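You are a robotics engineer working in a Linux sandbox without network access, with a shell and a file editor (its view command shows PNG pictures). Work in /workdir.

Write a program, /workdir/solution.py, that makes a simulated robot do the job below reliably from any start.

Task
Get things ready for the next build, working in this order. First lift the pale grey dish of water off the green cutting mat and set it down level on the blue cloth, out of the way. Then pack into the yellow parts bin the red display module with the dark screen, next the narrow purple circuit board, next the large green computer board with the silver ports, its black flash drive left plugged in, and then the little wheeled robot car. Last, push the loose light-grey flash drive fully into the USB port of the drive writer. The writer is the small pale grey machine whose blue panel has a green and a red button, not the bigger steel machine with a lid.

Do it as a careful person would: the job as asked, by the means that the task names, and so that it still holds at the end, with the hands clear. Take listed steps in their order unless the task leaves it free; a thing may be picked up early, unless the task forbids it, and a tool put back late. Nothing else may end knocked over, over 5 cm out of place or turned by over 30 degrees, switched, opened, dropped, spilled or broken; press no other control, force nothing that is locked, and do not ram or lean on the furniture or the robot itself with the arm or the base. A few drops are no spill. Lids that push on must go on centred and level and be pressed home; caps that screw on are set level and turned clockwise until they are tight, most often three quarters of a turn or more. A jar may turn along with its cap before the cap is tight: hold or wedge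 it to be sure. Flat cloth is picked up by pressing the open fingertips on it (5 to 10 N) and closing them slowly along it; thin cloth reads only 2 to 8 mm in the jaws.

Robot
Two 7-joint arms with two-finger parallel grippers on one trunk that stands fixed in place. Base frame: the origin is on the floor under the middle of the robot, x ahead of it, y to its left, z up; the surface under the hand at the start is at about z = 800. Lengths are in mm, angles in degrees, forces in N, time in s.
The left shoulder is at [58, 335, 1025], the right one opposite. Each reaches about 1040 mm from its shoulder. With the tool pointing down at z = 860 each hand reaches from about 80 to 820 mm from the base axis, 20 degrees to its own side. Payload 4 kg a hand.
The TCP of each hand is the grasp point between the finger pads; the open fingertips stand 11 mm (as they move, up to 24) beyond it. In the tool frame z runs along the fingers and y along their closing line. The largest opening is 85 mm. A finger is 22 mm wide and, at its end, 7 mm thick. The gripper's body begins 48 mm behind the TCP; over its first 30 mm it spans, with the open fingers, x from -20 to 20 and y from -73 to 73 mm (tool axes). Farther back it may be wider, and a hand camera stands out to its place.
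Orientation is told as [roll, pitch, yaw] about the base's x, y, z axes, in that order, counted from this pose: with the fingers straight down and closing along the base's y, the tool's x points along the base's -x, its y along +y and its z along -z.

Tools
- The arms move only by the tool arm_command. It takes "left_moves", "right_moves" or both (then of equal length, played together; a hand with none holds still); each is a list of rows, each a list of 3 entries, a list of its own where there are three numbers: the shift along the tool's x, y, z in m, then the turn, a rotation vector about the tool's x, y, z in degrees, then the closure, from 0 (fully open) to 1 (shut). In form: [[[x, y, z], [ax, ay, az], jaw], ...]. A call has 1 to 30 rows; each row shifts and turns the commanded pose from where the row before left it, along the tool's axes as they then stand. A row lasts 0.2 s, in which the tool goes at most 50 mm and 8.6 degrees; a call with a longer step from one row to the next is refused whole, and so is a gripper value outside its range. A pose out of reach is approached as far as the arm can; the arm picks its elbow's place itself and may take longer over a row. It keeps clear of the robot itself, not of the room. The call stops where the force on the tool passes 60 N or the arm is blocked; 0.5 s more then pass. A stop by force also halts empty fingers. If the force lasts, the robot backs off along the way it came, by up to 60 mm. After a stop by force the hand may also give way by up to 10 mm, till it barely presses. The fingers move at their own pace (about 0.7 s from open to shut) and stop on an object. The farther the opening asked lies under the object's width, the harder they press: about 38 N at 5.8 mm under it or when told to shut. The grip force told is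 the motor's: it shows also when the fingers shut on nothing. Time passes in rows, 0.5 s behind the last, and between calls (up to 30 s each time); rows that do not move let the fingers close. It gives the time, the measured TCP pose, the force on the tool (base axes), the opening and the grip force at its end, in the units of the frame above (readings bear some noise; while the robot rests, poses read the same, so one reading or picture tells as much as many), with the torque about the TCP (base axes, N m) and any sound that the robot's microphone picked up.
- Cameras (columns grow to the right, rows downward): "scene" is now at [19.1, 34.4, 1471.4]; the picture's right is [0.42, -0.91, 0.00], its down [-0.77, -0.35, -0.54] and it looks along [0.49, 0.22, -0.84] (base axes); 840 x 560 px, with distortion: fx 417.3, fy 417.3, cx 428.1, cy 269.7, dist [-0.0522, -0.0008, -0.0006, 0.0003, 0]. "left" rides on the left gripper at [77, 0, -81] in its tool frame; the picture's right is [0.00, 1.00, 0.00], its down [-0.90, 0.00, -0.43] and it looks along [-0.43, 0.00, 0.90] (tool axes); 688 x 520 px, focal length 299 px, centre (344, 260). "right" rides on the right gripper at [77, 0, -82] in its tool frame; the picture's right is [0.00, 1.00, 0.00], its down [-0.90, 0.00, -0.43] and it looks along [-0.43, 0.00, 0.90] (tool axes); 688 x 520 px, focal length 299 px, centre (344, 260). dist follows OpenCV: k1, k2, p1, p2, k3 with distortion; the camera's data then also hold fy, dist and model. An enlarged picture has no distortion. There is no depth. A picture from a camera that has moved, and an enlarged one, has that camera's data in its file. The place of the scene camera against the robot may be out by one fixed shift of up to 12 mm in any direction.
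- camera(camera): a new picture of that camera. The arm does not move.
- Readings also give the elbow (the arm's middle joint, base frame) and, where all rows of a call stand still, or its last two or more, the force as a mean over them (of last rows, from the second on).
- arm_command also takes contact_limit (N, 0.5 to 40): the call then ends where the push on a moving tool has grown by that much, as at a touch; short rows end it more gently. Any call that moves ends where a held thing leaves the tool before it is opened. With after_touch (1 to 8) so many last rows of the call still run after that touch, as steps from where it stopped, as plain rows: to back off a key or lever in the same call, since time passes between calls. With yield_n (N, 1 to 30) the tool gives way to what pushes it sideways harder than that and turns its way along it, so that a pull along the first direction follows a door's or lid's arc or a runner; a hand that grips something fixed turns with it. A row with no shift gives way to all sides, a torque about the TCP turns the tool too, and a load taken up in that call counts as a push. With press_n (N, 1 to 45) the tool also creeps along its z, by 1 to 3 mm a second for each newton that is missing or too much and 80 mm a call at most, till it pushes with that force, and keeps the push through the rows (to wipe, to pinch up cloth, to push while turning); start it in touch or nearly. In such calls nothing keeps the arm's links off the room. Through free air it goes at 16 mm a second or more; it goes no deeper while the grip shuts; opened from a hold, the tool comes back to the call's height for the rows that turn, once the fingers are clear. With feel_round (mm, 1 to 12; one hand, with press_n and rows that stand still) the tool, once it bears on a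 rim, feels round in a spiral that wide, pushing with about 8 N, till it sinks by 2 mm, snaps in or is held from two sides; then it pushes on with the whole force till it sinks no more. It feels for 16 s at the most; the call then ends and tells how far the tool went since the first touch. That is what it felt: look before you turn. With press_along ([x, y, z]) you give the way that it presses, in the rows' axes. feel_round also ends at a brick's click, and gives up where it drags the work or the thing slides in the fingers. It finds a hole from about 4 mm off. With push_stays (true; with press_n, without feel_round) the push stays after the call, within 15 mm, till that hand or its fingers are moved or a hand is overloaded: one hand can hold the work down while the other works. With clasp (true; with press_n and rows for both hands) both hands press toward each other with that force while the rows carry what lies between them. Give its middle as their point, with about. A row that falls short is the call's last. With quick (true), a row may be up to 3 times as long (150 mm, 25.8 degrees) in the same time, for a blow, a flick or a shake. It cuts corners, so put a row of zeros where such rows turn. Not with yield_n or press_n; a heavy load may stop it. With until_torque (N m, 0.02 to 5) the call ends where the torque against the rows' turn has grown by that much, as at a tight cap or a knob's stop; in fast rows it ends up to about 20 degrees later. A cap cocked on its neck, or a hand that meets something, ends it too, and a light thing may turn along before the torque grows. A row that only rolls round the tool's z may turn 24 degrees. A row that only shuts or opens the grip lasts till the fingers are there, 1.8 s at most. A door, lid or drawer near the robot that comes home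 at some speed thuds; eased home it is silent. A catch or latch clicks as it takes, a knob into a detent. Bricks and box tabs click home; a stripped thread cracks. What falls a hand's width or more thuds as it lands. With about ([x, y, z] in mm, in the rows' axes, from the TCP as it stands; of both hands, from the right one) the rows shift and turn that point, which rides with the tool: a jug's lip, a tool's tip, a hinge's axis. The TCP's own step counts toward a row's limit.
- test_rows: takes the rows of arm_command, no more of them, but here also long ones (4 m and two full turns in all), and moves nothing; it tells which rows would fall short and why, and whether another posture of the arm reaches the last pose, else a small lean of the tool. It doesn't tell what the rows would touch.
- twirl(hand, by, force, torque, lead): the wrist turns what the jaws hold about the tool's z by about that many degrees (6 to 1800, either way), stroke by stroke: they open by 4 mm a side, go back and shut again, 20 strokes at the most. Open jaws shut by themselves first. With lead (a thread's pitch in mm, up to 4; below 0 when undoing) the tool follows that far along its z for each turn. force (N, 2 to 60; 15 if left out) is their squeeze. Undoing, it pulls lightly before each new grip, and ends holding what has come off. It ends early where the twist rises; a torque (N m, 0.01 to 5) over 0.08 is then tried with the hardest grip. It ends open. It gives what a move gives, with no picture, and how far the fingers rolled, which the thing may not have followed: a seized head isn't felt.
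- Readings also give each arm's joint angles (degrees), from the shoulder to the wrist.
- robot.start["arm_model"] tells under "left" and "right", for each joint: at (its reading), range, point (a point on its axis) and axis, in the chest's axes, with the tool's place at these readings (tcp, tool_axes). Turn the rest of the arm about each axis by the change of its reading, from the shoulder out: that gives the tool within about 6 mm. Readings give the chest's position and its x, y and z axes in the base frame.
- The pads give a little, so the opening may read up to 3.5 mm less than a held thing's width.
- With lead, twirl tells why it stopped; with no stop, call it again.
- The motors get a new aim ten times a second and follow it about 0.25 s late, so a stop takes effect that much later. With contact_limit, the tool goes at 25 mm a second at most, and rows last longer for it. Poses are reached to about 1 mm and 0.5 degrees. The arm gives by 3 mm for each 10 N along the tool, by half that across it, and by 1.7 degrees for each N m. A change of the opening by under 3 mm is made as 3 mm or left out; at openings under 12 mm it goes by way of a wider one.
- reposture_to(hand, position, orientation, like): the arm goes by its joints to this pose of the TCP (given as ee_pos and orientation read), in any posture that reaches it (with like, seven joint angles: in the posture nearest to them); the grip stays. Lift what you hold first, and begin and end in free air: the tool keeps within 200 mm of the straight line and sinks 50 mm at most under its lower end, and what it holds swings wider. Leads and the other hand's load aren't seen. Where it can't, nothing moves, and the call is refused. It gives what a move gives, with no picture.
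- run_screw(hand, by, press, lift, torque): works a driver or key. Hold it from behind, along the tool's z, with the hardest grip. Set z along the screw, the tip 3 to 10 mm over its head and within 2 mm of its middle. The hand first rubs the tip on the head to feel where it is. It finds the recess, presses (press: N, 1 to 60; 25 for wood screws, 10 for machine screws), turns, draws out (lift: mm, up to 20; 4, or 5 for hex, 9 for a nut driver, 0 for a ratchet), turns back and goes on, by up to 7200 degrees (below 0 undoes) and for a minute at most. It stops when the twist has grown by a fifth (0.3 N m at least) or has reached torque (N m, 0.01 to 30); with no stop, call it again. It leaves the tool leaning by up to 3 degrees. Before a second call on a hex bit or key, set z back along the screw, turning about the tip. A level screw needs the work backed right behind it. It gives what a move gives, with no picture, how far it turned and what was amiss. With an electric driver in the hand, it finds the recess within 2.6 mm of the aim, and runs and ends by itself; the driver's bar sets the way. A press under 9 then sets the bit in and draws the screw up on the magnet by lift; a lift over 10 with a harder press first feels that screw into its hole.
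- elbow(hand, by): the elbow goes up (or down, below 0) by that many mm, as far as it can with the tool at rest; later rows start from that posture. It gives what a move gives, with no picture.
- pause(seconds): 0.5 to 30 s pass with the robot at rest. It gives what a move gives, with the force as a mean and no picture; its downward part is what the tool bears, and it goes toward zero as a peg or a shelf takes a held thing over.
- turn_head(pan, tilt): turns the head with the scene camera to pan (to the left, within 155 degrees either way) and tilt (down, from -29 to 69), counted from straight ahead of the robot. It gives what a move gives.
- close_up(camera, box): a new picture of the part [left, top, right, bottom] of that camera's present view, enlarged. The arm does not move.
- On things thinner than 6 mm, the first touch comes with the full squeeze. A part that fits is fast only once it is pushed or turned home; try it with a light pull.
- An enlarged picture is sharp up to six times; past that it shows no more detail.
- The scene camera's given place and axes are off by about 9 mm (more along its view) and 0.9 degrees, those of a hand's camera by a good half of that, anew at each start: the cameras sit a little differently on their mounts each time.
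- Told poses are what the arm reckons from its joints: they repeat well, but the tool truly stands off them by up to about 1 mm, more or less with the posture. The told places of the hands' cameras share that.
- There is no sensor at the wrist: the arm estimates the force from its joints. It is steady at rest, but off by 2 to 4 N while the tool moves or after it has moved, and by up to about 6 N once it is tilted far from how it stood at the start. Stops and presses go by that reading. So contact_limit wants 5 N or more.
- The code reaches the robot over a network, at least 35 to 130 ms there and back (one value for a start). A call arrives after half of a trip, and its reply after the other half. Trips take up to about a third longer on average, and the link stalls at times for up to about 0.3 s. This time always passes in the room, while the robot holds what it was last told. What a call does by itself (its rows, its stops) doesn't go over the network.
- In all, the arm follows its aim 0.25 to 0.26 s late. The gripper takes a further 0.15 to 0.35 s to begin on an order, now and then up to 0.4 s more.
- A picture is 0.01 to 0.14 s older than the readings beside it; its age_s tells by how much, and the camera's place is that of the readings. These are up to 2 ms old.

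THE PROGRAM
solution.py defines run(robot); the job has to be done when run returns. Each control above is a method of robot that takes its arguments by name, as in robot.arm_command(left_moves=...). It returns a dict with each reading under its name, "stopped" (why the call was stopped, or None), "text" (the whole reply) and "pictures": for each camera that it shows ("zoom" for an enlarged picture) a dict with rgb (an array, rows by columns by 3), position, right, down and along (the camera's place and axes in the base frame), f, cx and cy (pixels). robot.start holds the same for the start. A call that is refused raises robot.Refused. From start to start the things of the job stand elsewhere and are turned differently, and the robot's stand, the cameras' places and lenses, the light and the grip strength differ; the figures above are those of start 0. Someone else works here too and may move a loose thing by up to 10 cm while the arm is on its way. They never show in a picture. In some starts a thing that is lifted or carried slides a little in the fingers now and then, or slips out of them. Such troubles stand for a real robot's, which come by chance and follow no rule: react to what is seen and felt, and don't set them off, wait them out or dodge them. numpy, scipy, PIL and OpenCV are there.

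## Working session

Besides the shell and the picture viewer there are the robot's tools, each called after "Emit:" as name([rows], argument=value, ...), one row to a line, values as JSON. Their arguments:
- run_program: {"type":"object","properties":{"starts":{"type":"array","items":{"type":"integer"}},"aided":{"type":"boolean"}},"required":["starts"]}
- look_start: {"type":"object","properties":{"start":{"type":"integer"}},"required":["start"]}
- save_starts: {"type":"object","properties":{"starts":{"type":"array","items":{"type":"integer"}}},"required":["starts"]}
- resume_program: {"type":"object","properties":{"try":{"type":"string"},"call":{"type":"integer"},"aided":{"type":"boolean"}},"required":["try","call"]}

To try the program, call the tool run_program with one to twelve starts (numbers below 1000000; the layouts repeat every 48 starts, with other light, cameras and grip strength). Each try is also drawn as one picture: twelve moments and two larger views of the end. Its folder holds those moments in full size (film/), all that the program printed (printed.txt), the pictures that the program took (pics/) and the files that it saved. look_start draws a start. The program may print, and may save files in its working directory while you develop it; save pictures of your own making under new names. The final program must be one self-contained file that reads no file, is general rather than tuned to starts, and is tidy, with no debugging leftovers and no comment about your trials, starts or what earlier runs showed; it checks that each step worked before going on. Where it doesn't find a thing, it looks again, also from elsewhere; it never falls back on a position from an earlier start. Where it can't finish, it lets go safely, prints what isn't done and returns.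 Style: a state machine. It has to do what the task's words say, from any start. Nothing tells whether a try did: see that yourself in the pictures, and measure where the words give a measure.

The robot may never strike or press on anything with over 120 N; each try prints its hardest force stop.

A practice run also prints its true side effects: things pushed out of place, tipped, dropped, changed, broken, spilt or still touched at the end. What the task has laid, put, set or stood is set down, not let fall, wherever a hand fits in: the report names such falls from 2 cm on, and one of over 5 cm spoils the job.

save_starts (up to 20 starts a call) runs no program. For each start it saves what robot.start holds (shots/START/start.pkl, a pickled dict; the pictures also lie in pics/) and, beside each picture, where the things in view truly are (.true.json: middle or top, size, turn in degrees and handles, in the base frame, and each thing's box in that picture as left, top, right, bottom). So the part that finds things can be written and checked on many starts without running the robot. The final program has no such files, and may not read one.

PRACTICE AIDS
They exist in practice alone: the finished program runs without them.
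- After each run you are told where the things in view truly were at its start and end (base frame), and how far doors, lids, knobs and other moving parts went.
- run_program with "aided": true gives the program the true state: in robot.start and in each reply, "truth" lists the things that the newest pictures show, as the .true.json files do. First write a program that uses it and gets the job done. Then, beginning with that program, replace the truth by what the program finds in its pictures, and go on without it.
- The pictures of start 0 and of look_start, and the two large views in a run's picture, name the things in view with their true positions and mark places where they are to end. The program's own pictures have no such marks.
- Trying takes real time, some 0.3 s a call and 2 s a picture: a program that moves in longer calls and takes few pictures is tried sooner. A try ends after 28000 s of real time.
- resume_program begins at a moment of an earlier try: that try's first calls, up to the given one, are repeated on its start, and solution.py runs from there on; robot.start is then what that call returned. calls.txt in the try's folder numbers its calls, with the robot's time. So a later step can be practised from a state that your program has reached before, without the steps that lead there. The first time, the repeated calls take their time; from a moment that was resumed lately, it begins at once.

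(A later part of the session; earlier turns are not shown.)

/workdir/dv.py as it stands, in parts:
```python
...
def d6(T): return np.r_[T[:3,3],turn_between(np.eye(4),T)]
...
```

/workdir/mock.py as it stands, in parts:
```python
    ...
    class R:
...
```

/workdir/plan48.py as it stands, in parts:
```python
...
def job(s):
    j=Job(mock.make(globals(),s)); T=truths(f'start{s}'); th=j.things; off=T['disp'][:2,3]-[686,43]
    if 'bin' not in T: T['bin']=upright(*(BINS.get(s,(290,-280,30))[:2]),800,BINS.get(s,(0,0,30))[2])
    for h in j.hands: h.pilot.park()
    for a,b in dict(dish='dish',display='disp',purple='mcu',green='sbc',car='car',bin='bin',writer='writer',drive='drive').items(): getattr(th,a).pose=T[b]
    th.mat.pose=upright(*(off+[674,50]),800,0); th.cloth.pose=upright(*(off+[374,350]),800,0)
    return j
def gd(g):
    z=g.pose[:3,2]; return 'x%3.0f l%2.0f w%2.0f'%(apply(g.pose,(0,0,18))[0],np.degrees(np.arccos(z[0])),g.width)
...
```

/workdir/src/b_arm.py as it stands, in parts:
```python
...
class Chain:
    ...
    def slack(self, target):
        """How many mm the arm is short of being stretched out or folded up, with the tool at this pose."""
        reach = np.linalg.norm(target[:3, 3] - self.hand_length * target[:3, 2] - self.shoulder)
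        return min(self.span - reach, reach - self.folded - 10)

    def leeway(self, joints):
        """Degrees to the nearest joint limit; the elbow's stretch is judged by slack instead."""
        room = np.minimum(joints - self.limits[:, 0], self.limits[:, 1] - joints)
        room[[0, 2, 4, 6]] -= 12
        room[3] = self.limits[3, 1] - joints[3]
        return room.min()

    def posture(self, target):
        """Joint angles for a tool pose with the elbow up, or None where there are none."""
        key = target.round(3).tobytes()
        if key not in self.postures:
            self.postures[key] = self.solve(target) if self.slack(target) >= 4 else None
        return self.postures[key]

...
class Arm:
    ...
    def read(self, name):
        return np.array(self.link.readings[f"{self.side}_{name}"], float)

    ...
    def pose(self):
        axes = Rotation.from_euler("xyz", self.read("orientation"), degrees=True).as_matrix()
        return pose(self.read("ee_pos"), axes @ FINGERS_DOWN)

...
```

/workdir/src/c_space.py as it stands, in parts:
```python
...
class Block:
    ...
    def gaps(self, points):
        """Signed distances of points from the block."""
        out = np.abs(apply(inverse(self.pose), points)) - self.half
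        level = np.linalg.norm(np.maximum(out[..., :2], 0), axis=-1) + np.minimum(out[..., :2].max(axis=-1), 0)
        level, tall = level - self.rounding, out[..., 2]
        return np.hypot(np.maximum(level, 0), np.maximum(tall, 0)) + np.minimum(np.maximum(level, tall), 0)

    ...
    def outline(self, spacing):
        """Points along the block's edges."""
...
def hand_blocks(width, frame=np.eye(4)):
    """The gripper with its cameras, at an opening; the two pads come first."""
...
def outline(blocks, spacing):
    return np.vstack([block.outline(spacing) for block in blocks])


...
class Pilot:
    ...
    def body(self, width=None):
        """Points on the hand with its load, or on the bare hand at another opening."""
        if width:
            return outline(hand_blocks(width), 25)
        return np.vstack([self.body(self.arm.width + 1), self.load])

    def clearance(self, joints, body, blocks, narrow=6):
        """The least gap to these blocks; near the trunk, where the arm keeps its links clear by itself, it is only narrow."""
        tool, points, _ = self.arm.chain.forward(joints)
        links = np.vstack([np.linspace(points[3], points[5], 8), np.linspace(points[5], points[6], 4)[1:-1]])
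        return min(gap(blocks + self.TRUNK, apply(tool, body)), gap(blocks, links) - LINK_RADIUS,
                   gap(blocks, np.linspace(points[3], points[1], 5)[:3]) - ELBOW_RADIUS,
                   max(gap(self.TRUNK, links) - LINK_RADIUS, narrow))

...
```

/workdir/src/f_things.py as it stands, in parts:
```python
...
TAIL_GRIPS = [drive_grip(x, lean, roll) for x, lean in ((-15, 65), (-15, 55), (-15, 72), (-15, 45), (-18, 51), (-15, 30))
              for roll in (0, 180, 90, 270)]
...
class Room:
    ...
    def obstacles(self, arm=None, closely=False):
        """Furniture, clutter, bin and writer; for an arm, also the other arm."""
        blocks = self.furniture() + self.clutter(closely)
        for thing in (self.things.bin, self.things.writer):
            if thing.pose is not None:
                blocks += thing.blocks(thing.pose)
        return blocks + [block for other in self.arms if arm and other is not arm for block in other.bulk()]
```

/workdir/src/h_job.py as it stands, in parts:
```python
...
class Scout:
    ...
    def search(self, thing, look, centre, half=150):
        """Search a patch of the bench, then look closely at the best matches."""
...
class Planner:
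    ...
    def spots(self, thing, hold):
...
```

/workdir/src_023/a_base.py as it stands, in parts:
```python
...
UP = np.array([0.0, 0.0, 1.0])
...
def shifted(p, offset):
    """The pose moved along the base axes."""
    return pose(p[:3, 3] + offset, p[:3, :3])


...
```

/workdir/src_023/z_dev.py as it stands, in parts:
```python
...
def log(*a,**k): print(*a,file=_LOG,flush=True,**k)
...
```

```bash
cd /workdir; cat > t4.py <<'E'
exec(open('/workdir/plan48.py').read().split("if __name__")[0])
NAMES='lamp shelf post psu far vice right slab bin w0 w1 w2'.split()
for s in map(int,sys.argv[1:]):
    j=job(s); P=j.planner; th=j.things.drive; B=j.room.obstacles(); R=[]
    for h in j.hands:
        for g in TAIL_GRIPS:
            for sp in P.spots(th,g):
                t=sp.pose@g.pose; sl=h.arm.chain.slack(t); up=shifted(t,30*UP)
                if sp.room>-4 and sl>7.5 and (q:=h.arm.chain.posture(up)) is not None and h.arm.chain.leeway(q)>2.3:
                    cl=h.pilot.clearance(q,h.pilot.body(g.release),B,99); pts=outline(hand_blocks(g.release,t),10)
                    R.append((min(sp.room+3,cl,(sl-7.5)+4),h.arm.side[0],gd(g),sp.room,cl,sl,NAMES[int(np.argmin([b.gaps(pts).min() for b in B]))]))
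    R.sort(reverse=True); R=[r for k,r in enumerate(R) if r[1:3] not in [x[1:3] for x in R[:k]]]
    if R[0][0]<11: print(s,'w',d6(j.things.writer.pose)[[0,1,5]].round(),*['| %s %s room %.1f cl %.1f sl %.0f %s'%r[1:] for r in R[:3]],flush=True)
E
(python t4.py $(seq 0 2 47) > /tmp/a0 & python t4.py $(seq 1 2 47) > /tmp/a1; wait); sort -n /tmp/a0 /tmp/a1
```

```text
2 w [861.  11. 165.] | l x-15 l45 w 7 room 6.0 cl 19.6 sl 72 w1 | l x-18 l51 w 7 room 5.0 cl 21.4 sl 97 w1 | l x-15 l55 w 7 room 2.9 cl 18.8 sl 112 w1
10 w [877. -52. 178.] | r x-15 l45 w 7 room 6.0 cl 19.6 sl 29 w1 | l x-15 l45 w 7 room 6.0 cl 19.6 sl 17 w1 | r x-18 l51 w 7 room 5.0 cl 21.4 sl 51 w1
18 w [ 924.  -46. -179.] | r x-18 l51 w 7 room 5.0 cl 21.4 sl 18 w1 | r x-15 l55 w 7 room 2.9 cl 18.8 sl 32 w1 | l x-15 l55 w 7 room 2.9 cl 18.8 sl 10 w1
19 w [871.  49.  91.] | r x-15 l45 w17 room 4.8 cl 27.9 sl 31 w1 | l x-15 l45 w17 room 4.8 cl 27.9 sl 36 w1 | r x-18 l51 w17 room 3.5 cl 28.8 sl 53 w1
28 w [880. -84.   7.] | r x-15 l72 w 7 room 4.8 cl 8.1 sl 220 slab | l x-15 l72 w 7 room 4.8 cl 8.1 sl 46 slab | l x-15 l65 w 7 room 3.3 cl 3.3 sl 39 psu
31 w [ 825.   13. -176.] | r x-15 l45 w 7 room 6.0 cl 19.6 sl 56 w1 | l x-15 l45 w 7 room 6.0 cl 19.6 sl 85 w1 | r x-18 l51 w 7 room 5.0 cl 21.4 sl 79 w1
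34 w [926. -97.  84.] | r x-15 l45 w17 room 4.8 cl 27.9 sl 32 w1 | r x-18 l51 w17 room 3.5 cl 28.8 sl 55 w1 | r x-15 l55 w17 room -2.5 cl 25.4 sl 68 w1
35 w [912.  12.  97.] | r x-15 l45 w17 room 4.8 cl 27.9 sl 14 w1 | r x-18 l51 w17 room 3.5 cl 28.8 sl 38 w1 | r x-15 l55 w17 room -2.5 cl 25.4 sl 52 w1
37 w [ 861.  -57. -163.] | r x-15 l45 w 7 room 6.0 cl 19.6 sl 80 w1 | r x-18 l51 w 7 room 5.0 cl 21.4 sl 105 w1 | r x-15 l55 w 7 room 2.9 cl 18.8 sl 120 w1
38 w [ 860.  -74. -179.] | r x-15 l45 w 7 room 6.0 cl 19.6 sl 61 w1 | l x-15 l45 w 7 room 6.0 cl 19.6 sl 16 w1 | r x-18 l51 w 7 room 5.0 cl 21.4 sl 84 w1
40 w [831.   7. 179.] | r x-15 l45 w 7 room 6.0 cl 19.6 sl 43 w1 | l x-15 l45 w 7 room 6.0 cl 19.4 sl 82 w1 | r x-18 l51 w 7 room 5.0 cl 21.4 sl 64 w1
43 w [811.  17. 179.] | r x-15 l45 w 7 room 6.0 cl 19.6 sl 58 w1 | l x-15 l45 w 7 room 6.0 cl 19.6 sl 104 w1 | r x-18 l51 w 7 room 5.0 cl 21.4 sl 78 w1
45 w [817.  42. 180.] | r x-15 l45 w 7 room 6.0 cl 19.6 sl 39 w1 | l x-15 l45 w 7 room 6.0 cl 19.6 sl 119 w1 | r x-18 l51 w 7 room 5.0 cl 21.4 sl 59 w1
```

```bash
cd /workdir; cat > insstat.py <<'E'
import glob,re,sys
for d in sorted(glob.glob('runs/%s_start*'%sys.argv[1])):
    L=open(d+'/log.txt').read().split('\n')
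    for i,l in enumerate(L):
        if l.startswith('== insert'):
            out=[];z0=None
            for m in L[i+1:i+60]:
                if m.startswith(('==','!!')): out.append(m[:12]); break
                g=re.search(r' P (\S+) (\S+) (\S+) O (\S+) (\S+) (\S+) F (\S+) (\S+) (\S+) w (\S+)',m)
                if g:
                    p=[float(x) for x in g.groups()]
                    if z0 is None: z0=p; out.append('w%.0f J6 %s'%(p[9],(re.search(r'Q (.*)',m).group(1).split()+['']*7)[5])); continue
                    k='feel' if 'feel_round' in m else 'p'+re.search(r"press_n': (\d+)",m).group(1) if 'press_n' in m else 'c' if 'contact' in m else None
                    if k: out.append('%s(%.1f %.1f %.1f)'%(k,p[0]-z0[0],p[1]-z0[1],p[2]-z0[2]+17))
                elif 'snap' in m: out.append('SNAP')
            print(d[5:],*out)
E
python insstat.py 024; R=1 W=140 ./lg 024_start12 'FORCED DROP flash' 75 | grep -v "WRITER\|TRUTH" | sed -n '/== grasp/,$p' | head -42
```

```text
024_start12 w7 J6 -65 c(0.2 0.1 7.4) c(-0.3 0.9 7.7) c(-0.4 -1.1 7.4) c(1.4 0.2 7.5) c(-1.5 -0.2 7.4) c(-0.3 -0.3 7.3) feel(-9.4 -10.6 -6.3) p16(-9.5 -9.9 -6.8) !! TROUBLE t
024_start12 w7 J6 -72 c(-0.3 -1.2 12.9) c(-0.2 0.8 12.6) c(-0.4 -1.3 12.7) c(1.2 -0.3 12.4) c(-1.3 -0.9 12.8) c(-0.1 -0.4 4.3) p16(-0.5 0.2 1.7) p22(-0.3 -0.1 0.5) SNAP == confirm f
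024_start14 w7 J6 -23 c(-0.5 0.3 3.6) p16(-0.6 0.1 0.9) p22(-1.2 -0.5 -0.1) SNAP == confirm f
024_start20 w7 J6 -31 c(-0.4 0.4 11.0) c(-0.4 1.4 10.9) c(0.3 -0.7 11.3) c(1.3 1.2 11.2) c(-1.6 -0.4 11.1) c(0.5 0.6 11.0) feel(-1.6 -1.4 0.1) p16(-1.3 -1.1 -1.5) SNAP == confirm f
024_start33 w17 J6 -69 c(0.0 0.4 11.7) c(1.0 0.5 4.2) p16(1.5 0.2 0.2) p22(1.3 0.3 -1.9) SNAP == confirm f
024_start37 w7 J6 24 c(-0.1 0.3 11.2) c(-0.5 -0.5 11.7) c(-0.5 1.0 4.1) p16(-0.1 0.8 0.9) p22(-0.2 0.7 -0.7) SNAP == confirm f
024_start44 w17 J6 -66 c(-1.3 0.3 4.9) p16(-0.5 -0.3 1.1) p22(-0.5 0.1 -0.9) SNAP == confirm f
024_start7 w7 J6 14 c(-0.1 0.1 11.9) c(-0.9 0.7 11.8) c(-0.7 -1.6 12.1) c(0.8 -0.5 12.1) c(-1.8 0.3 11.9) c(0.1 0.0 12.1) feel(-7.2 1.0 4.4) p16(-7.1 0.6 4.0) p22(-6.4 0.7 3.4) p28(-2.8 0.3 -6.5) SNAP == confirm f
== grasp flash drive call 181
182 t468 l 5 P 664 60 871 O 0 -6 58 F 0 -0 0 w 22 
183 t472 l 16 CL P 664 61 832 O 0 -6 58 F -0 0 5 w 22 
184 t475 l 4 P 664 61 832 O 0 -6 58 F 0 -1 3 w 6 
185 t478 l 13 P 664 60 900 O 0 -6 58 F 0 -0 0 w 6 
== dispatch flash drive call 185
== hand_over flash drive call 185
186 t480 r 4 P 270 -540 1090 O -0 -0 179 F 0 0 -0 w 22 
187 t484 l 14 P 503 68 983 O -61 36 41 F -0 0 -2 w 6 
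```

```bash
cd /workdir; ls; wc -l src/*; cat build.sh
```

```text
__pycache__
bintest.py
build.sh
caltest.py
caltest2.py
dbg.py
dd.py
dev.py
dtest.py
dv.py
hit.py
ins.py
insstat.py
land.py
lg
mock.py
mockrun.py
mont.py
mr
pb.pkl
pb.py
pb2.py
pics
plan48.py
plan48.txt
rall.py
refine.py
runs
shots
solution.py
src
src_017
src_018
src_020
src_023
st
start0
summ.py
summ2.py
t1.py
t2.py
t3.py
t4.py
view
why.py
wit.py
   225 src/a_base.py
   197 src/b_arm.py
   232 src/c_space.py
   258 src/d_sight.py
    90 src/e_shapes.py
   194 src/f_things.py
   190 src/g_hand.py
   838 src/h_job.py
    22 src/kin0.py
    24 src/x1.py
    31 src/x2.py
    26 src/x3.py
    23 src/x4.py
    51 src/x5.py
    42 src/x6.py
    92 src/x7.py
    40 src/x8.py
    56 src/x9.py
    52 src/xlib.py
    46 src/z_dev.py
  2729 total
#!/bin/bash
# ./build.sh dev [extra] | final
cd /workdir; F="src/a_base.py src/b_arm.py src/c_space.py src/d_sight.py src/e_shapes.py src/f_things.py src/g_hand.py src/h_job.py"
if [ "$1" = final ]; then cat $F | grep -v "#dev$" > solution.py; else cat $F src/z_dev.py $2 > solution.py; fi
python -m py_compile solution.py && wc -l solution.py
```

```bash
cd /workdir; cat src/h_job.py
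```

```text
# ---------------------------------------------------------------- finding things on the bench

def grounded(fit, view):
    """A fit that lies sunk in the bench, brought up along the line of sight."""
    sunk, sight = BENCH - apply(fit.pose, fit.shape.points)[:, 2].min(), view.pose[:3, 3] - fit.pose[:3, 3]
    return fit._replace(pose=shifted(fit.pose, max(sunk, 0) * sight / sight[2]))


class Scout:
    """Keeps the things' poses up to date, with the head camera and, where that fails, the hands' cameras."""

    # Roll, pitch and height above the bench at which a fallen thing is tried.
    LIES = [(0, 0, 3), (0, 0, 22), (25, 0, 2), (-25, 0, 2), (0, 20, 2), (0, -20, 2), (0, 0, 42),
            (55, 0, 2), (-55, 0, 2), (0, 45, 2), (0, -45, 2)]

    def __init__(self, link, things, hands):
        self.things, self.hands = things, hands
        self.head = Camera(link, "scene")
        self.decoys = []
        self.covers = {}
        self.bench_before = self.floor_before = self.floor = self.unchanged = None
        self.haunts = []

    def overview(self, points):
        view = self.head.close_up(points)
        for hand in self.hands:
            view.screens += hand.arm.bulk() + (hand.held.blocks(hand.load_pose) if hand.held else [])
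        return view

    def from_above(self, points, judge):
        """Let a free hand look down on these points; tells what `judge` makes of that view."""
        for hand in sorted(self.hands, key=lambda hand: -hand.arm.sign * points[:, 1].mean()):
            view = not hand.held and hand.look_from_above(points, 330)
            if view:
                verdict = judge(hand, view)
                hand.pilot.park()
                return verdict
        return False

    def search(self, thing, look, centre, half=150):
        """Search a patch of the bench, then look closely at the best matches."""
        view = look(patch(centre, half + 0.7 * thing.shape.radius))
        view.screens += self.decoys
        frame, fits = upright(centre[0], centre[1], BENCH + (4 if thing.grips else 0), 0), []
        for shape, rest in thing.looks:
            found = shape.find(view, frame, half, rest=rest, play=SLIDING)
            if found.rating > 0.5:
                closer = look(thing.surroundings(found.pose, 25))
                found = shape.find(closer, levelled(found.pose @ inverse(rest)), 20, rest=rest, play=SLIDING)
            fits.append(self.vetted(thing, found))
        return thing.accept(most_likely(fits))

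    def search_by_hand(self, thing, centre):
        return self.from_above(patch(centre, 150), lambda hand, _: self.search(thing, hand.look, centre))

    def discover(self, thing, view, centre, half):
        """Search a hand's view for a thing that may lie any way up, on top of something, or aslant."""
        fits = []
        for roll, pitch, height in self.LIES:
            for shape, rest in thing.looks:
                lie = pose(axes=turn((roll, pitch, 0))) @ rest
                frame = upright(centre[0], centre[1], BENCH + height - apply(lie, thing.points)[:, 2].min(), 0)
                found = self.vetted(thing, shape.find(view, frame, half, rest=lie, play=LYING))
                fits.append((found.rating - slant(found.pose @ inverse(rest)) / 200, found))
            merit, best = max(fits, key=lambda pair: pair[0])
            if merit > 1.35:
                break
        return thing.accept(grounded(best, view), 1.05)

    def inspect(self, thing, centre, half):
        return self.from_above(patch(centre, half + thing.shape.radius), lambda _, view: self.discover(thing, view, centre, half))

    def locate(self, thing, hint=None):
        """Look round the hint or the last known place, then farther and farther from it."""
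        hint = (thing.pose[:3, 3] if hint is None else hint)[:2]
        grid = sorted(itertools.product((330, 590, 850), (-390, -130, 130, 390)), key=lambda c: np.linalg.norm(c - hint))
        for centres in ([hint], grid[:4], grid[4:]):
            if any(self.search(thing, self.overview, centre) for centre in centres):
                return True
            if any(self.search_by_hand(thing, centre) for centre in centres[:4]):
                return True
        return False

    def require(self, thing, hint=None):
        if not self.locate(thing, hint):
            raise Trouble(f"the {thing.name} is not to be seen", weight=4)

    def trace(self, thing):
        """Look for a lost thing where the bench has changed, and round its last known place."""
        hint = thing.pose[:2, 3]
        changes = sorted(self.changes(), key=lambda change: np.linalg.norm(change[0] - hint))[:5]
        log('   changes', [(c.round().tolist(), round(h)) for c, h in changes], 'hint', hint.round()) #dev
        return (any(self.search(thing, self.overview, *change) for change in changes)
                or self.search(thing, self.overview, hint)
                or any(self.inspect(thing, *change) for change in changes))

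    def peer_behind(self, thing):
        """Look for a lost thing where the bin and the writer hide the bench from the head camera."""
        hint, eye, spots = thing.pose[:3, 3], self.head.whole.told[:3, 3], []
        for screen in (self.things.bin, self.things.writer):
            (_, x), (_, y), _ = screen.solids[0]
            ring = apply(screen.pose, Face((-x - 40, x + 40), (-y - 40, y + 40), 5, None).border(100)[0])
            spots += list(ring[np.any([block.crossed(eye, ring) for block in screen.blocks(screen.pose)], axis=0)])
        spots.sort(key=lambda spot: np.linalg.norm(spot - hint))
        return any(self.inspect(thing, spot, 60) for spot in spots if np.linalg.norm((spot - hint)[:2]) < 250)

    def refit(self, thing, view, half=25, turns=12, play=STANDING, least=1.0):
        """Find the thing again near its known pose; tells whether it is there."""
        return thing.accept(thing.shape.find(view, thing.stance, half, turns, thing.rest, play), least)

    def pinpoint(self, thing, view):
        """Find the thing in a hand's view; it may lie on something, and so be nearer to the head than it seemed."""
        stance = thing.stance
        sight = self.head.whole.told[:3, 3] - stance[:3, 3]
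        fits = []
        for height in (0, 12, 25, 40, 55):
            frame = shifted(stance, height * sight / sight[2])
            fits += [thing.shape.find(view, frame, 25, 12, rest, LYING if thing.lifted else STANDING) for rest in thing.rests[:2]]
            if most_likely(fits).rating > 1.2:
                break
        return thing.accept(grounded(most_likely(fits), view)) or thing.lifted and self.discover(thing, view, stance[:3, 3], 25)

    # ------------------------------------------------------------ noticing changes

    def colours_round(self, frame, half=340, pitch=4.0):
        """The head camera's view and colours of a grid on the bench, and which of its cells show."""
        ticks = np.arange(-half, half + 1, pitch)
        grid = apply(frame, np.stack(np.meshgrid(ticks, ticks, 0, indexing="ij"), axis=-1))[:, :, 0]
        view = self.overview(grid.reshape(-1, 3))
        colours = sample(cv2.GaussianBlur(view.rgb, (0, 0), 0.3 * pitch), view.project(grid)).astype(float)
        return view, colours, view.shows(grid.reshape(-1, 3)).reshape(len(ticks), -1)

    def remember(self):
        """Note how the bench and the bin's floor look before an errand."""
        frame = upright(*apply(self.things.mat.pose, (-20, -60, 6)), 0)
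        self.bench_before, self.floor_before = (frame, *self.colours_round(frame, 430, 2.5)[1:]), self.floor
        self.unchanged, self.haunts = None, []

    def changes(self):
        """Middles and half sizes of the patches of the bench that look other than remembered."""
        frame, before, shown_before = self.bench_before
        _, after, shown = self.colours_round(frame, 430, 2.5)
        changed = changed_cells(before, after) * (shown & shown_before)
        _pk.dump((before.astype(np.uint8), after.astype(np.uint8), shown & shown_before, frame), open('ch%03d.pkl' % _N[0], 'wb')) #dev
        count, labels = cv2.connectedComponents(cv2.dilate(changed, np.ones((11, 11), np.uint8)))
        self.unchanged = ((labels == 0) & shown & shown_before).astype(np.float32)
        for cells in (np.argwhere(changed * (labels == k)) * 2.5 - 430 for k in range(1, count)):
            if len(cells) > 15:
                yield frame[:2, 3] + (cells.min(axis=0) + cells.max(axis=0)) / 2, np.clip(np.ptp(cells, axis=0).max() / 2, 30, 150)

    def vetted(self, thing, fit):
        """What was lifted in this errand cannot lie where the head camera sees no change, unless it was taken from there."""
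        if self.unchanged is None or not any(lifted is thing for lifted, _ in self.haunts):
            return fit
        frame, eye, points = self.bench_before[0], self.head.whole.told[:3, 3], apply(fit.pose, fit.shape.spots)
        cells = (points + (frame[2, 3] - points[:, 2:]) * (eye - points) / (eye[2] - points[:, 2:]) - frame[:3, 3] + 430) / 2.5
        screens = [block for other in (self.things.bin, self.things.writer) for block in other.blocks(other.pose)]
        hidden = np.any([block.crossed(eye, points) for block in screens], axis=0)
        same = sample(self.unchanged, cells[:, 1::-1])[:, 0] * ~hidden
        if fit.rating > 0.9: log('      same %.2f' % same.mean()) #dev
        if same.mean() > 0.85 and all(distance(fit.pose, place) > 15 for _, place in self.haunts):
            return fit._replace(rating=0.0)
        return fit

    def gauge_bin(self, hand, view):
        """Measure the bin from above, either end first, and note how its floor looks."""
        box = self.things.bin
        if box.accept(most_likely(BIN.find(view, box.stance @ upright(0, 0, 0, yaw), 25, 12, play=(99, 99, 1, 0.1, 0.1, 99))
                                  for yaw in (0, 180))):
            self.floor = view.flatten(shifted(box.pose, 12 * UP), (66, 108), 0.4)[0]

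    def bin_has_gained(self):
        """Whether something new lies in the bin since the errand began."""
        if self.floor is None or self.floor_before is None:
            return False
        log('   bin gain', changed_cells(self.floor_before, self.floor).sum()) #dev
        return changed_cells(self.floor_before, self.floor).sum() > 90

    def mark_goal(self, goal):
        """Find a goal, and note where its colour is seen so that a later move of it shows."""
        self.require(goal)
        self.floor = None
        if goal is self.things.bin:
            self.from_above(goal.surroundings(goal.pose, 30), self.gauge_bin)
        goal.pose = levelled(goal.pose)
        if goal is not self.things.writer:
            view, colours, shown = self.colours_round(goal.pose)
            colour = np.median(sample(view.rgb, view.project(apply(goal.pose, goal.shape.spots)))[:, 0], axis=0)
            covered = ~shown | (colour_gaps(colours, colour)[0] < 0.22)
            self.covers[goal.name] = goal.pose, colour, cv2.dilate(covered.astype(np.uint8), np.ones((3, 3), np.uint8)) > 0

    def check_goal(self, goal):
        """The cloth's or the bin's colour must not be seen where it was not before."""
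        frame, colour, covered = self.covers[goal.name]
        _, colours, shown = self.colours_round(frame)
        tint, light = colour_gaps(colours, colour)
        fresh = shown & ~covered & (tint < 0.13) & (np.abs(light) < 0.8)
        log('   fresh', fresh.sum(), cv2.erode(fresh.astype(np.uint8), np.ones((2, 2), np.uint8)).sum(), 'shown', shown.sum(), 'covered', covered.sum()) #dev
        if cv2.erode(fresh.astype(np.uint8), np.ones((2, 2), np.uint8)).sum() > 15:
            raise Trouble(f"the {goal.name} is no longer where it was")

    def free_places(self, thing):
        """Places on the bench in front of the mat with room for the thing and the fingers, the bare ones first."""
        radius, places = thing.shape.radius + 25, []
        others = [other for other in vars(self.things).values() if other not in (thing, self.things.mat)]
        view = self.overview(patch(apply(self.things.mat.pose, (-200, 0, 0)), 280))
        for x, y in itertools.product((-170 - radius, -120, -280), (0, 70, -70, 140, -140)):
            frame = upright(*apply(self.things.mat.pose, (x, y, 0))[:2], BENCH, 0)
            flat = tones(cv2.medianBlur(view.flatten(frame, radius, 0.4)[0], 5))
            clutter = np.mean(np.linalg.norm(flat - np.median(flat, axis=(0, 1)), axis=2) > 16)
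            if all(gap(other.blocks(other.pose), frame[:3, 3] + 10 * UP) > radius for other in others):
                places.append((max(clutter, 0.01), frame))
        log('   places', [(round(c, 2), f[:2, 3].round().tolist()) for c, f in places]) #dev
        return [frame for _, frame in sorted(places, key=lambda place: place[0])[:3]]


# ---------------------------------------------------------------- choosing hand, grip and place

NOWHERE = -100.0


class Planner:
    """Rates grips and places by the room they leave and the reach they spare."""

    def __init__(self, things, room, hands, errands):
        self.things, self.room, self.hands, self.errands = things, room, hands, errands
        self.berths = {}

    def other(self, hand):
        return self.hands[hand is self.hands[0]]

    def neighbours(self, thing, place):
        return [other for other in self.errands if other is not thing
                and distance(other.pose, place) < thing.shape.radius + other.shape.radius + 20]

    @property
    def walls(self):
        return bin_walls(self.things.bin.pose) + self.things.writer.blocks(self.things.writer.pose) + self.room.bystanders()

    def finger_room(self, thing, place, hold):
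        blocks = hand_blocks(hold.opening, place @ hold.pose)
        room = min((gap(blocks[:8], other.tops) for other in self.neighbours(thing, place)), default=np.inf)
        return min(room, gap(self.walls, outline(blocks, 15)))

    @staticmethod
    def ground_room(thing, place, hold):
        """How far the fingertips stay above the thing's lowest point."""
        return outline(hand_blocks(hold.width, place @ hold.pose)[:2], 40)[:, 2].min() - apply(place, thing.points)[:, 2].min()

    def ease(self, hand, place, hold, height):
        """Up to 2, how easily the arm stands at a pose and above it; None where it cannot."""
        target = place @ hold.pose
        comfort = hand.arm.chain.slack(target) / 50
        if comfort > 0.15:
            comfort = min(comfort, hand.pilot.comfort(shifted(target, height * UP), 4, hold.release, alone=True))
        return 2 - 6 * (1 - comfort) ** 2 if comfort > 0.15 else None

    def stowings(self, thing, hold):
        """Poses of the thing in the bin's frame, each with the room that it and the hand have there."""
        key = (thing.name, hold.pose.tobytes())
        if key not in self.berths:
            walls = bin_walls(np.eye(4))
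            points = np.vstack([thing.points, outline(hand_blocks(hold.opening, hold.pose), 10)])
< truncated lines 266-531 >
...for mirage in self.mirages):
                self.scout.decoys += thing.blocks(thing.pose)
            self.mirages.append(thing.pose)
            raise Trouble(f"the {thing.name} is no longer where it was")
        place, planned = thing.settled, self.hold.pose
        for other in planner.neighbours(thing, place):
            self.scout.refit(other, view, 10, 6)
        kin = [hold for hold in thing.grips if angle(hold.pose, planned) < 1 and distance(hold.pose, planned) < 7
               and points_down(place @ hold.pose) and planner.finger_room(thing, place, hold) > -1
               and planner.ease(hand, place, hold, Hand.HOVER) is not None]
        if not kin:
            return self.plan
        self.hold = max(kin, key=lambda hold: min(planner.finger_room(thing, place, hold), 4) - 0.05 * distance(hold.pose, planned))
        hover = shifted(place @ self.hold.pose, Hand.HOVER * UP)
        return self.grasp if distance(hover, hand.arm.pose) < 6 and angle(hover, hand.arm.pose) < 4 else self.approach

    def grasp(self):
        """Go down and shut the fingers; for a thin thing, the fingertips first feel for what it lies on."""
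        thing, hand = self.thing, self.hand
        target = thing.settled @ self.hold.pose
        hand.arm.line(shifted(target, 40 * UP), step=10)
        if self.planner.ground_room(thing, thing.settled, self.hold) < 1.2:
            short = hand.creep(shifted(target, -8 * UP), slow=16) - 10
            hand.retreat(UP)
        else:
            short = hand.creep(target)
        if short > 3.5 or not hand.close_on(self.hold):
            self.fumbles.append(target)
            raise Trouble(f"the fingers did not get round the {thing.name}")
        hand.take_hold(thing, self.hold)
        self.scout.haunts.append((thing, thing.pose))
        lift = (Hand.LOW if hand.pilot.spillable else Hand.HOVER) * UP
        hand.refuge = shifted(hand.arm.pose, lift)
        hand.retreat(lift, step=8)
        self.snapped, self.troubles_at_grasp = False, self.troubles
        return self.dispatch

    def check_hold(self):
        """A hand's own camera cannot tell how the small drive sits; that is left to the other hand's."""
        if self.thing is self.things.drive:
            self.hand.feel_hold()
        else:
            self.hand.check_hold()

    def dispatch(self):
        """With the thing in hand: on to its goal, to the other hand, or to a place where it can be taken anew."""
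        thing, hand, planner = self.thing, self.hand, self.planner
        if self.troubles >= self.troubles_at_grasp + 3:
            return self.relay
        self.check_hold()
        if planner.best_spot(hand, hand.grip, planner.spots(thing, hand.grip)):
            return self.aim if thing is self.things.drive else self.deliver
        if thing is self.things.drive and (onward := planner.onward_grip(hand, hand.grip)):
            self.hold = onward[1]
            return self.hand_over
        return self.relay

    def set_down(self, choose, check=lambda: None, pile=8):
        """Carry the thing over the best spot that `choose` names, measure again, lower it to a touch and let go."""
        thing, hand = self.thing, self.hand
        arm, gently = hand.arm, hand.pilot.spillable
        for attempt in range(5):
            found = self.planner.best_spot(hand, hand.grip, choose(), arm.joints)
            if found is None:
                raise Trouble(f"the {thing.name} cannot be set down as it is held")
            spot = found[1]
            target = spot.pose @ hand.grip.pose
            above = shifted(target, (Hand.LOW if gently else spot.height) * UP)
            if attempt and distance(above, arm.pose) < 6 and angle(above, arm.pose) < 2:
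                break
            hand.pilot.go(above, *((12, 2) if gently else (30, 6)))
            self.check_hold()
            check()
        beyond = 0 if gently else 8
        arm.line(shifted(above, -10 * UP), step=10)
        short = hand.creep(shifted(target, -beyond * UP), slow=pile + 12) - beyond
        hand.feel_hold()
        if short > pile + 6:
            raise Trouble(f"the {thing.name} met something on its way down")
        hand.let_go()
        hand.retreat((spot.height - max(short, 0)) * UP)

    def deliver(self):
        thing, hand = self.thing, self.hand
        goal = thing.goal

        def check():
            self.scout.check_goal(goal)
            if goal is self.things.bin:
                view = hand.look_past_load(goal.surroundings(goal.pose))
                goal.pose = levelled(goal.shape.fit([view], goal.pose, (5, 0.5, 0.1, 0.1, 0.1, 0.5), goal.pose).pose)

        pile = (26 if thing is self.things.car else 8) + 16 * self.fallen_in
        self.set_down(lambda: self.planner.spots(thing, hand.grip), check, pile)
        return self.verify

    def relay(self):
        """Lay the thing on a bare part of the bench, turned so that it can be taken on from there."""
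        thing, hand, planner = self.thing, self.hand, self.planner
        frames = self.scout.free_places(thing)
        for frame in frames:
            for rest, yaw in itertools.product(thing.rests, (0, 45, -45, 90, -90, 135, -135, 180)):
                place = frame @ upright(0, 0, 0, heading(thing.pose) + yaw) @ rest
                lowest = outline(hand_blocks(hand.grip.width, place @ hand.grip.pose), 20)[:, 2].min()
                spots = [Spot(shifted(place, max(BENCH - lowest, 1.5) * UP), np.inf, Hand.HOVER)]
                if (lowest > BENCH - 10 and planner.best_spot(hand, hand.grip, spots)
                        and any(merit > NOWHERE / 2 for merit, _, _ in planner.picks(thing, place))):
                    self.set_down(lambda: spots)
                    thing.pose = place
                    return self.plan
        if not frames or hand.pilot.spillable:
            raise Trouble(f"there is no place to lay down the {thing.name}")
        hand.pilot.go(pose(frames[0][:3, 3] + 130 * UP, tool_axes(180)), 30, 6)
        hand.put_down()
        raise Trouble(f"the {thing.name} had to be laid down as it hung")

    def arrived(self, thing):
        x, y, z = np.abs(apply(inverse(thing.goal.pose), thing.pose[:3, 3]))
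        if thing.goal is self.things.bin:
            return x < 70 and y < 113 and z < 80
        return thing.goal is self.things.cloth and max(x, y) < 45 and slant(thing.pose) < 5

    def verify(self):
        thing, hand = self.thing, self.hand
        hand.arm.set_width(85)
        thing.pose = levelled(thing.pose)
        view = hand.look(thing.surroundings(thing.pose, 30))
        if not (self.scout.refit(thing, view, play=LYING, least=0.6) and self.arrived(thing)):
            raise Trouble(f"the {thing.name} is not made out where it was set down")
        return self.advance

    def advance(self):
        self.errands.pop(0)
        self.begin_errand()
        return self.prepare if self.errands else self.finish

    # ------------------------------------------------------------ the flash drive

    def hand_over(self):
        drive, giver, taken, planner = self.thing, self.hand, self.hold, self.planner
        taker = planner.other(giver)
        taker.pilot.park()
        taker.arm.set_width(taken.opening)
        meeting = planner.meeting(giver, giver.grip, taken)
        giver.pilot.go(meeting @ giver.grip.pose, 30, 6)
        view = taker.look_at_load(giver)
        giver.feel_hold()
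        if view and giver.check_hold_in(view):
            if planner.room_between(giver.grip, taken) < 0 or angle(giver.load_pose, meeting) > 15:
                taker.pilot.park()
                return self.dispatch
        target = giver.load_pose @ taken.pose
        taker.pilot.go(nudged(target, (0, 0, -70, 0, 0, 0)))
        taker.arm.line(nudged(target, (0, 0, -25, 0, 0, 0)), step=10)
        if taker.creep(target) > 3.5 or not taker.close_on(taken):
            taker.retreat(-85 * target[:3, 2])
            raise Trouble("the other hand got no hold of the flash drive")
        taker.take_hold(drive, taken)
        taker.refuge = pose(meeting[:3, 3], tool_axes(180))
        self.hand = taker
        giver.let_go()
        giver.retreat(-85 * giver.arm.pose[:3, 2])
        giver.pilot.park()
        return self.dispatch

    @property
    def port(self):
        return self.things.writer.pose @ PORT_ON_WRITER

    def seat(self):
        """The tool's pose with the held drive fully in the port."""
        found = self.planner.best_spot(self.hand, self.hand.grip, self.planner.seats(self.port, self.hand.grip))
        if found is None:
            raise Trouble("the port cannot be reached with the drive as it is held")
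        return found[1].pose @ self.hand.grip.pose

    def aim(self):
        """Bring the drive near the port and measure the port with the same hand's camera."""
        hand, writer = self.hand, self.things.writer
        port, target = self.port, self.seat()
        ahead = unit(target[:3, 2] * [1, 1, 0])
        perches = [shifted(target, up * UP - back * ahead) for back, up in ((70, 45), (75, 65), (95, 80), (120, 100))]
        hand.pilot.go(next((perch for perch in perches if hand.pilot.comfort(perch, 12)), perches[-1]), 30, 6)
        hand.feel_hold()
        if not self.scout.refit(writer, hand.look_past_load(writer.surroundings(writer.pose, 60)), 110, 30, least=0.85):
            raise Trouble("the drive writer is no longer where it was")
        if distance(port, self.port) > 12:
            return self.dispatch
        view = hand.look_past_load(apply(self.port, 2 * PORT.points))
        found = PORT.find(view, self.port, 4, turns=3, play=(99, 99, 0.7, 0.1, 0.1, 1))
        if found.rating < 1:
            raise Trouble("the port is not made out")
        writer.pose = found.pose @ inverse(PORT_ON_WRITER)
        return self.align

    def align(self):
        """Hold the drive over the port, where the other hand's camera sees both in one picture."""
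        hand, port = self.hand, self.port
        hand.pilot.go(shifted(self.seat(), 30 * UP), 12, 2)
        expected = hand.load_pose
        view = self.planner.other(hand).look_at_load(hand, apply(port, PORT.points))
        hand.feel_hold()
        if view:
            found = PORT.find(view, port, 5, turns=3, play=(99, 99, 0.1, 0.1, 0.1, 0.5))
            if found.rating > 0.8:
                view.pose = shifted(view.pose, port[:3, 3] - found.pose[:3, 3])
            if not (hand.check_hold_in(view) and found.rating > 0.8) and self.troubles < self.troubles_at_grasp + 2:
                raise Trouble("the drive and the port are not both made out")
        return self.insert if distance(expected, hand.load_pose) < 3 and angle(expected, hand.load_pose) < 4 else self.align

    def insert(self):
        """Lower the plug into the slot, trying round it and then feeling for it, and press ever harder until it snaps home."""
        hand, target = self.hand, self.seat()
        arm, down = hand.arm, (-self.port[:3, 2] @ target[:3, :3]).tolist()
        self.link.sounds.clear()

        def snapped():
            return any("snap" in sound for sound in self.link.sounds)

        def entered():
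            return -6 < arm.pose[2, 3] - target[2, 3] < 7

        for x, y in ((0, 0), (0, 1), (0, -1), (1.2, 0), (-1.2, 0), (0, 0)):
            aim = shifted(target, self.port[:3, :3] @ (x, y, 0))
            arm.line(shifted(aim, 17 * UP), step=4)
            hand.creep(shifted(aim, 4 * UP), slow=13)
            if entered():
                break
        else:
            arm.follow([], rest=4, press_n=12, press_along=down, feel_round=5)
        for force in (16, 22, 28, 34):
            if entered() and hand.loaded and not snapped():
                arm.follow([], rest=8, press_n=force, press_along=down)
        if not snapped():
            hand.retreat(30 * UP)
            raise Trouble("the flash drive did not snap into the port")
        self.snapped = True
        hand.let_go()
        self.planner.other(hand).pilot.park()
        hand.retreat(35 * UP - 25 * target[:3, 2])
        hand.retreat(-50 * target[:3, 2])
        return self.confirm

    def confirm(self):
        """The drive must be seen standing where it snapped in."""
        drive, hand, writer = self.thing, self.hand, self.things.writer
        hand.arm.set_width(85)
        view = hand.look(drive.surroundings(drive.pose, 15))
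        view.screens += writer.blocks(writer.pose)
        frame = square_to(drive.pose[:3, 3], view.pose[:3, 3] - drive.pose[:3, 3])
        if not drive.accept(drive.shape.find(view, frame, 8, 8, inverse(frame) @ drive.pose, (4, 4, 4, 3, 3, 3), drive.pose), 0.6):
            raise Trouble("the flash drive is not made out in the port")
        return self.advance

    # ------------------------------------------------------------ when a step has failed, and the end

    def recover(self):
        """Back off, then find anew everything that the present errand depends on."""
        for hand in sorted(self.hands, key=lambda hand: hand.loaded):
            hand.withdraw()
        if not self.surveyed:
            return self.survey
        if not self.errands:
            return self.finish
        if not self.prepared:
            return self.prepare
        self.scout.mark_goal(self.thing.goal)
        return self.dispatch if self.hand and self.hand.held else self.seek

    def seek(self):
        thing, scout = self.thing, self.scout
        seen = scout.trace(thing)
        if self.arrived(thing) if seen else self.snapped or scout.bin_has_gained():
            self.fallen_in += thing.goal is self.things.bin
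            return self.advance
        if not seen and not scout.peer_behind(thing):
            self.forget()
            scout.require(thing)
            if self.arrived(thing):
                return self.advance
        for other in self.planner.neighbours(thing, thing.pose):
            self.scout.search(other, self.scout.overview, other.pose[:3, 3], 110)
        return self.plan

    def finish(self):
        """Take the hands away; the dish, set down long ago, must still stand on its cloth."""
        dish, cloth = self.things.dish, self.things.cloth
        for hand in self.hands:
            hand.pilot.park()
        if all(self.scout.search(thing, self.scout.overview, thing.pose[:3, 3]) for thing in (cloth, dish)):
            if distance(dish.pose, cloth.pose) > 75:
                self.errands.append(dish)
                raise Trouble("the dish of water is no longer well on the cloth")
        print("all done")

    def give_up(self):
        """Tell what is left to do, set down what is held and take the hands away."""
        for thing in self.errands:
            print(f"not done: the {thing.name} is not at the {thing.goal.name}")
        for hand in sorted(self.hands, key=lambda hand: hand.loaded):
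            hand.withdraw()
            if hand.held:
                hand.put_down()
                hand.withdraw()


def run(robot):
    Job(robot).run()
```

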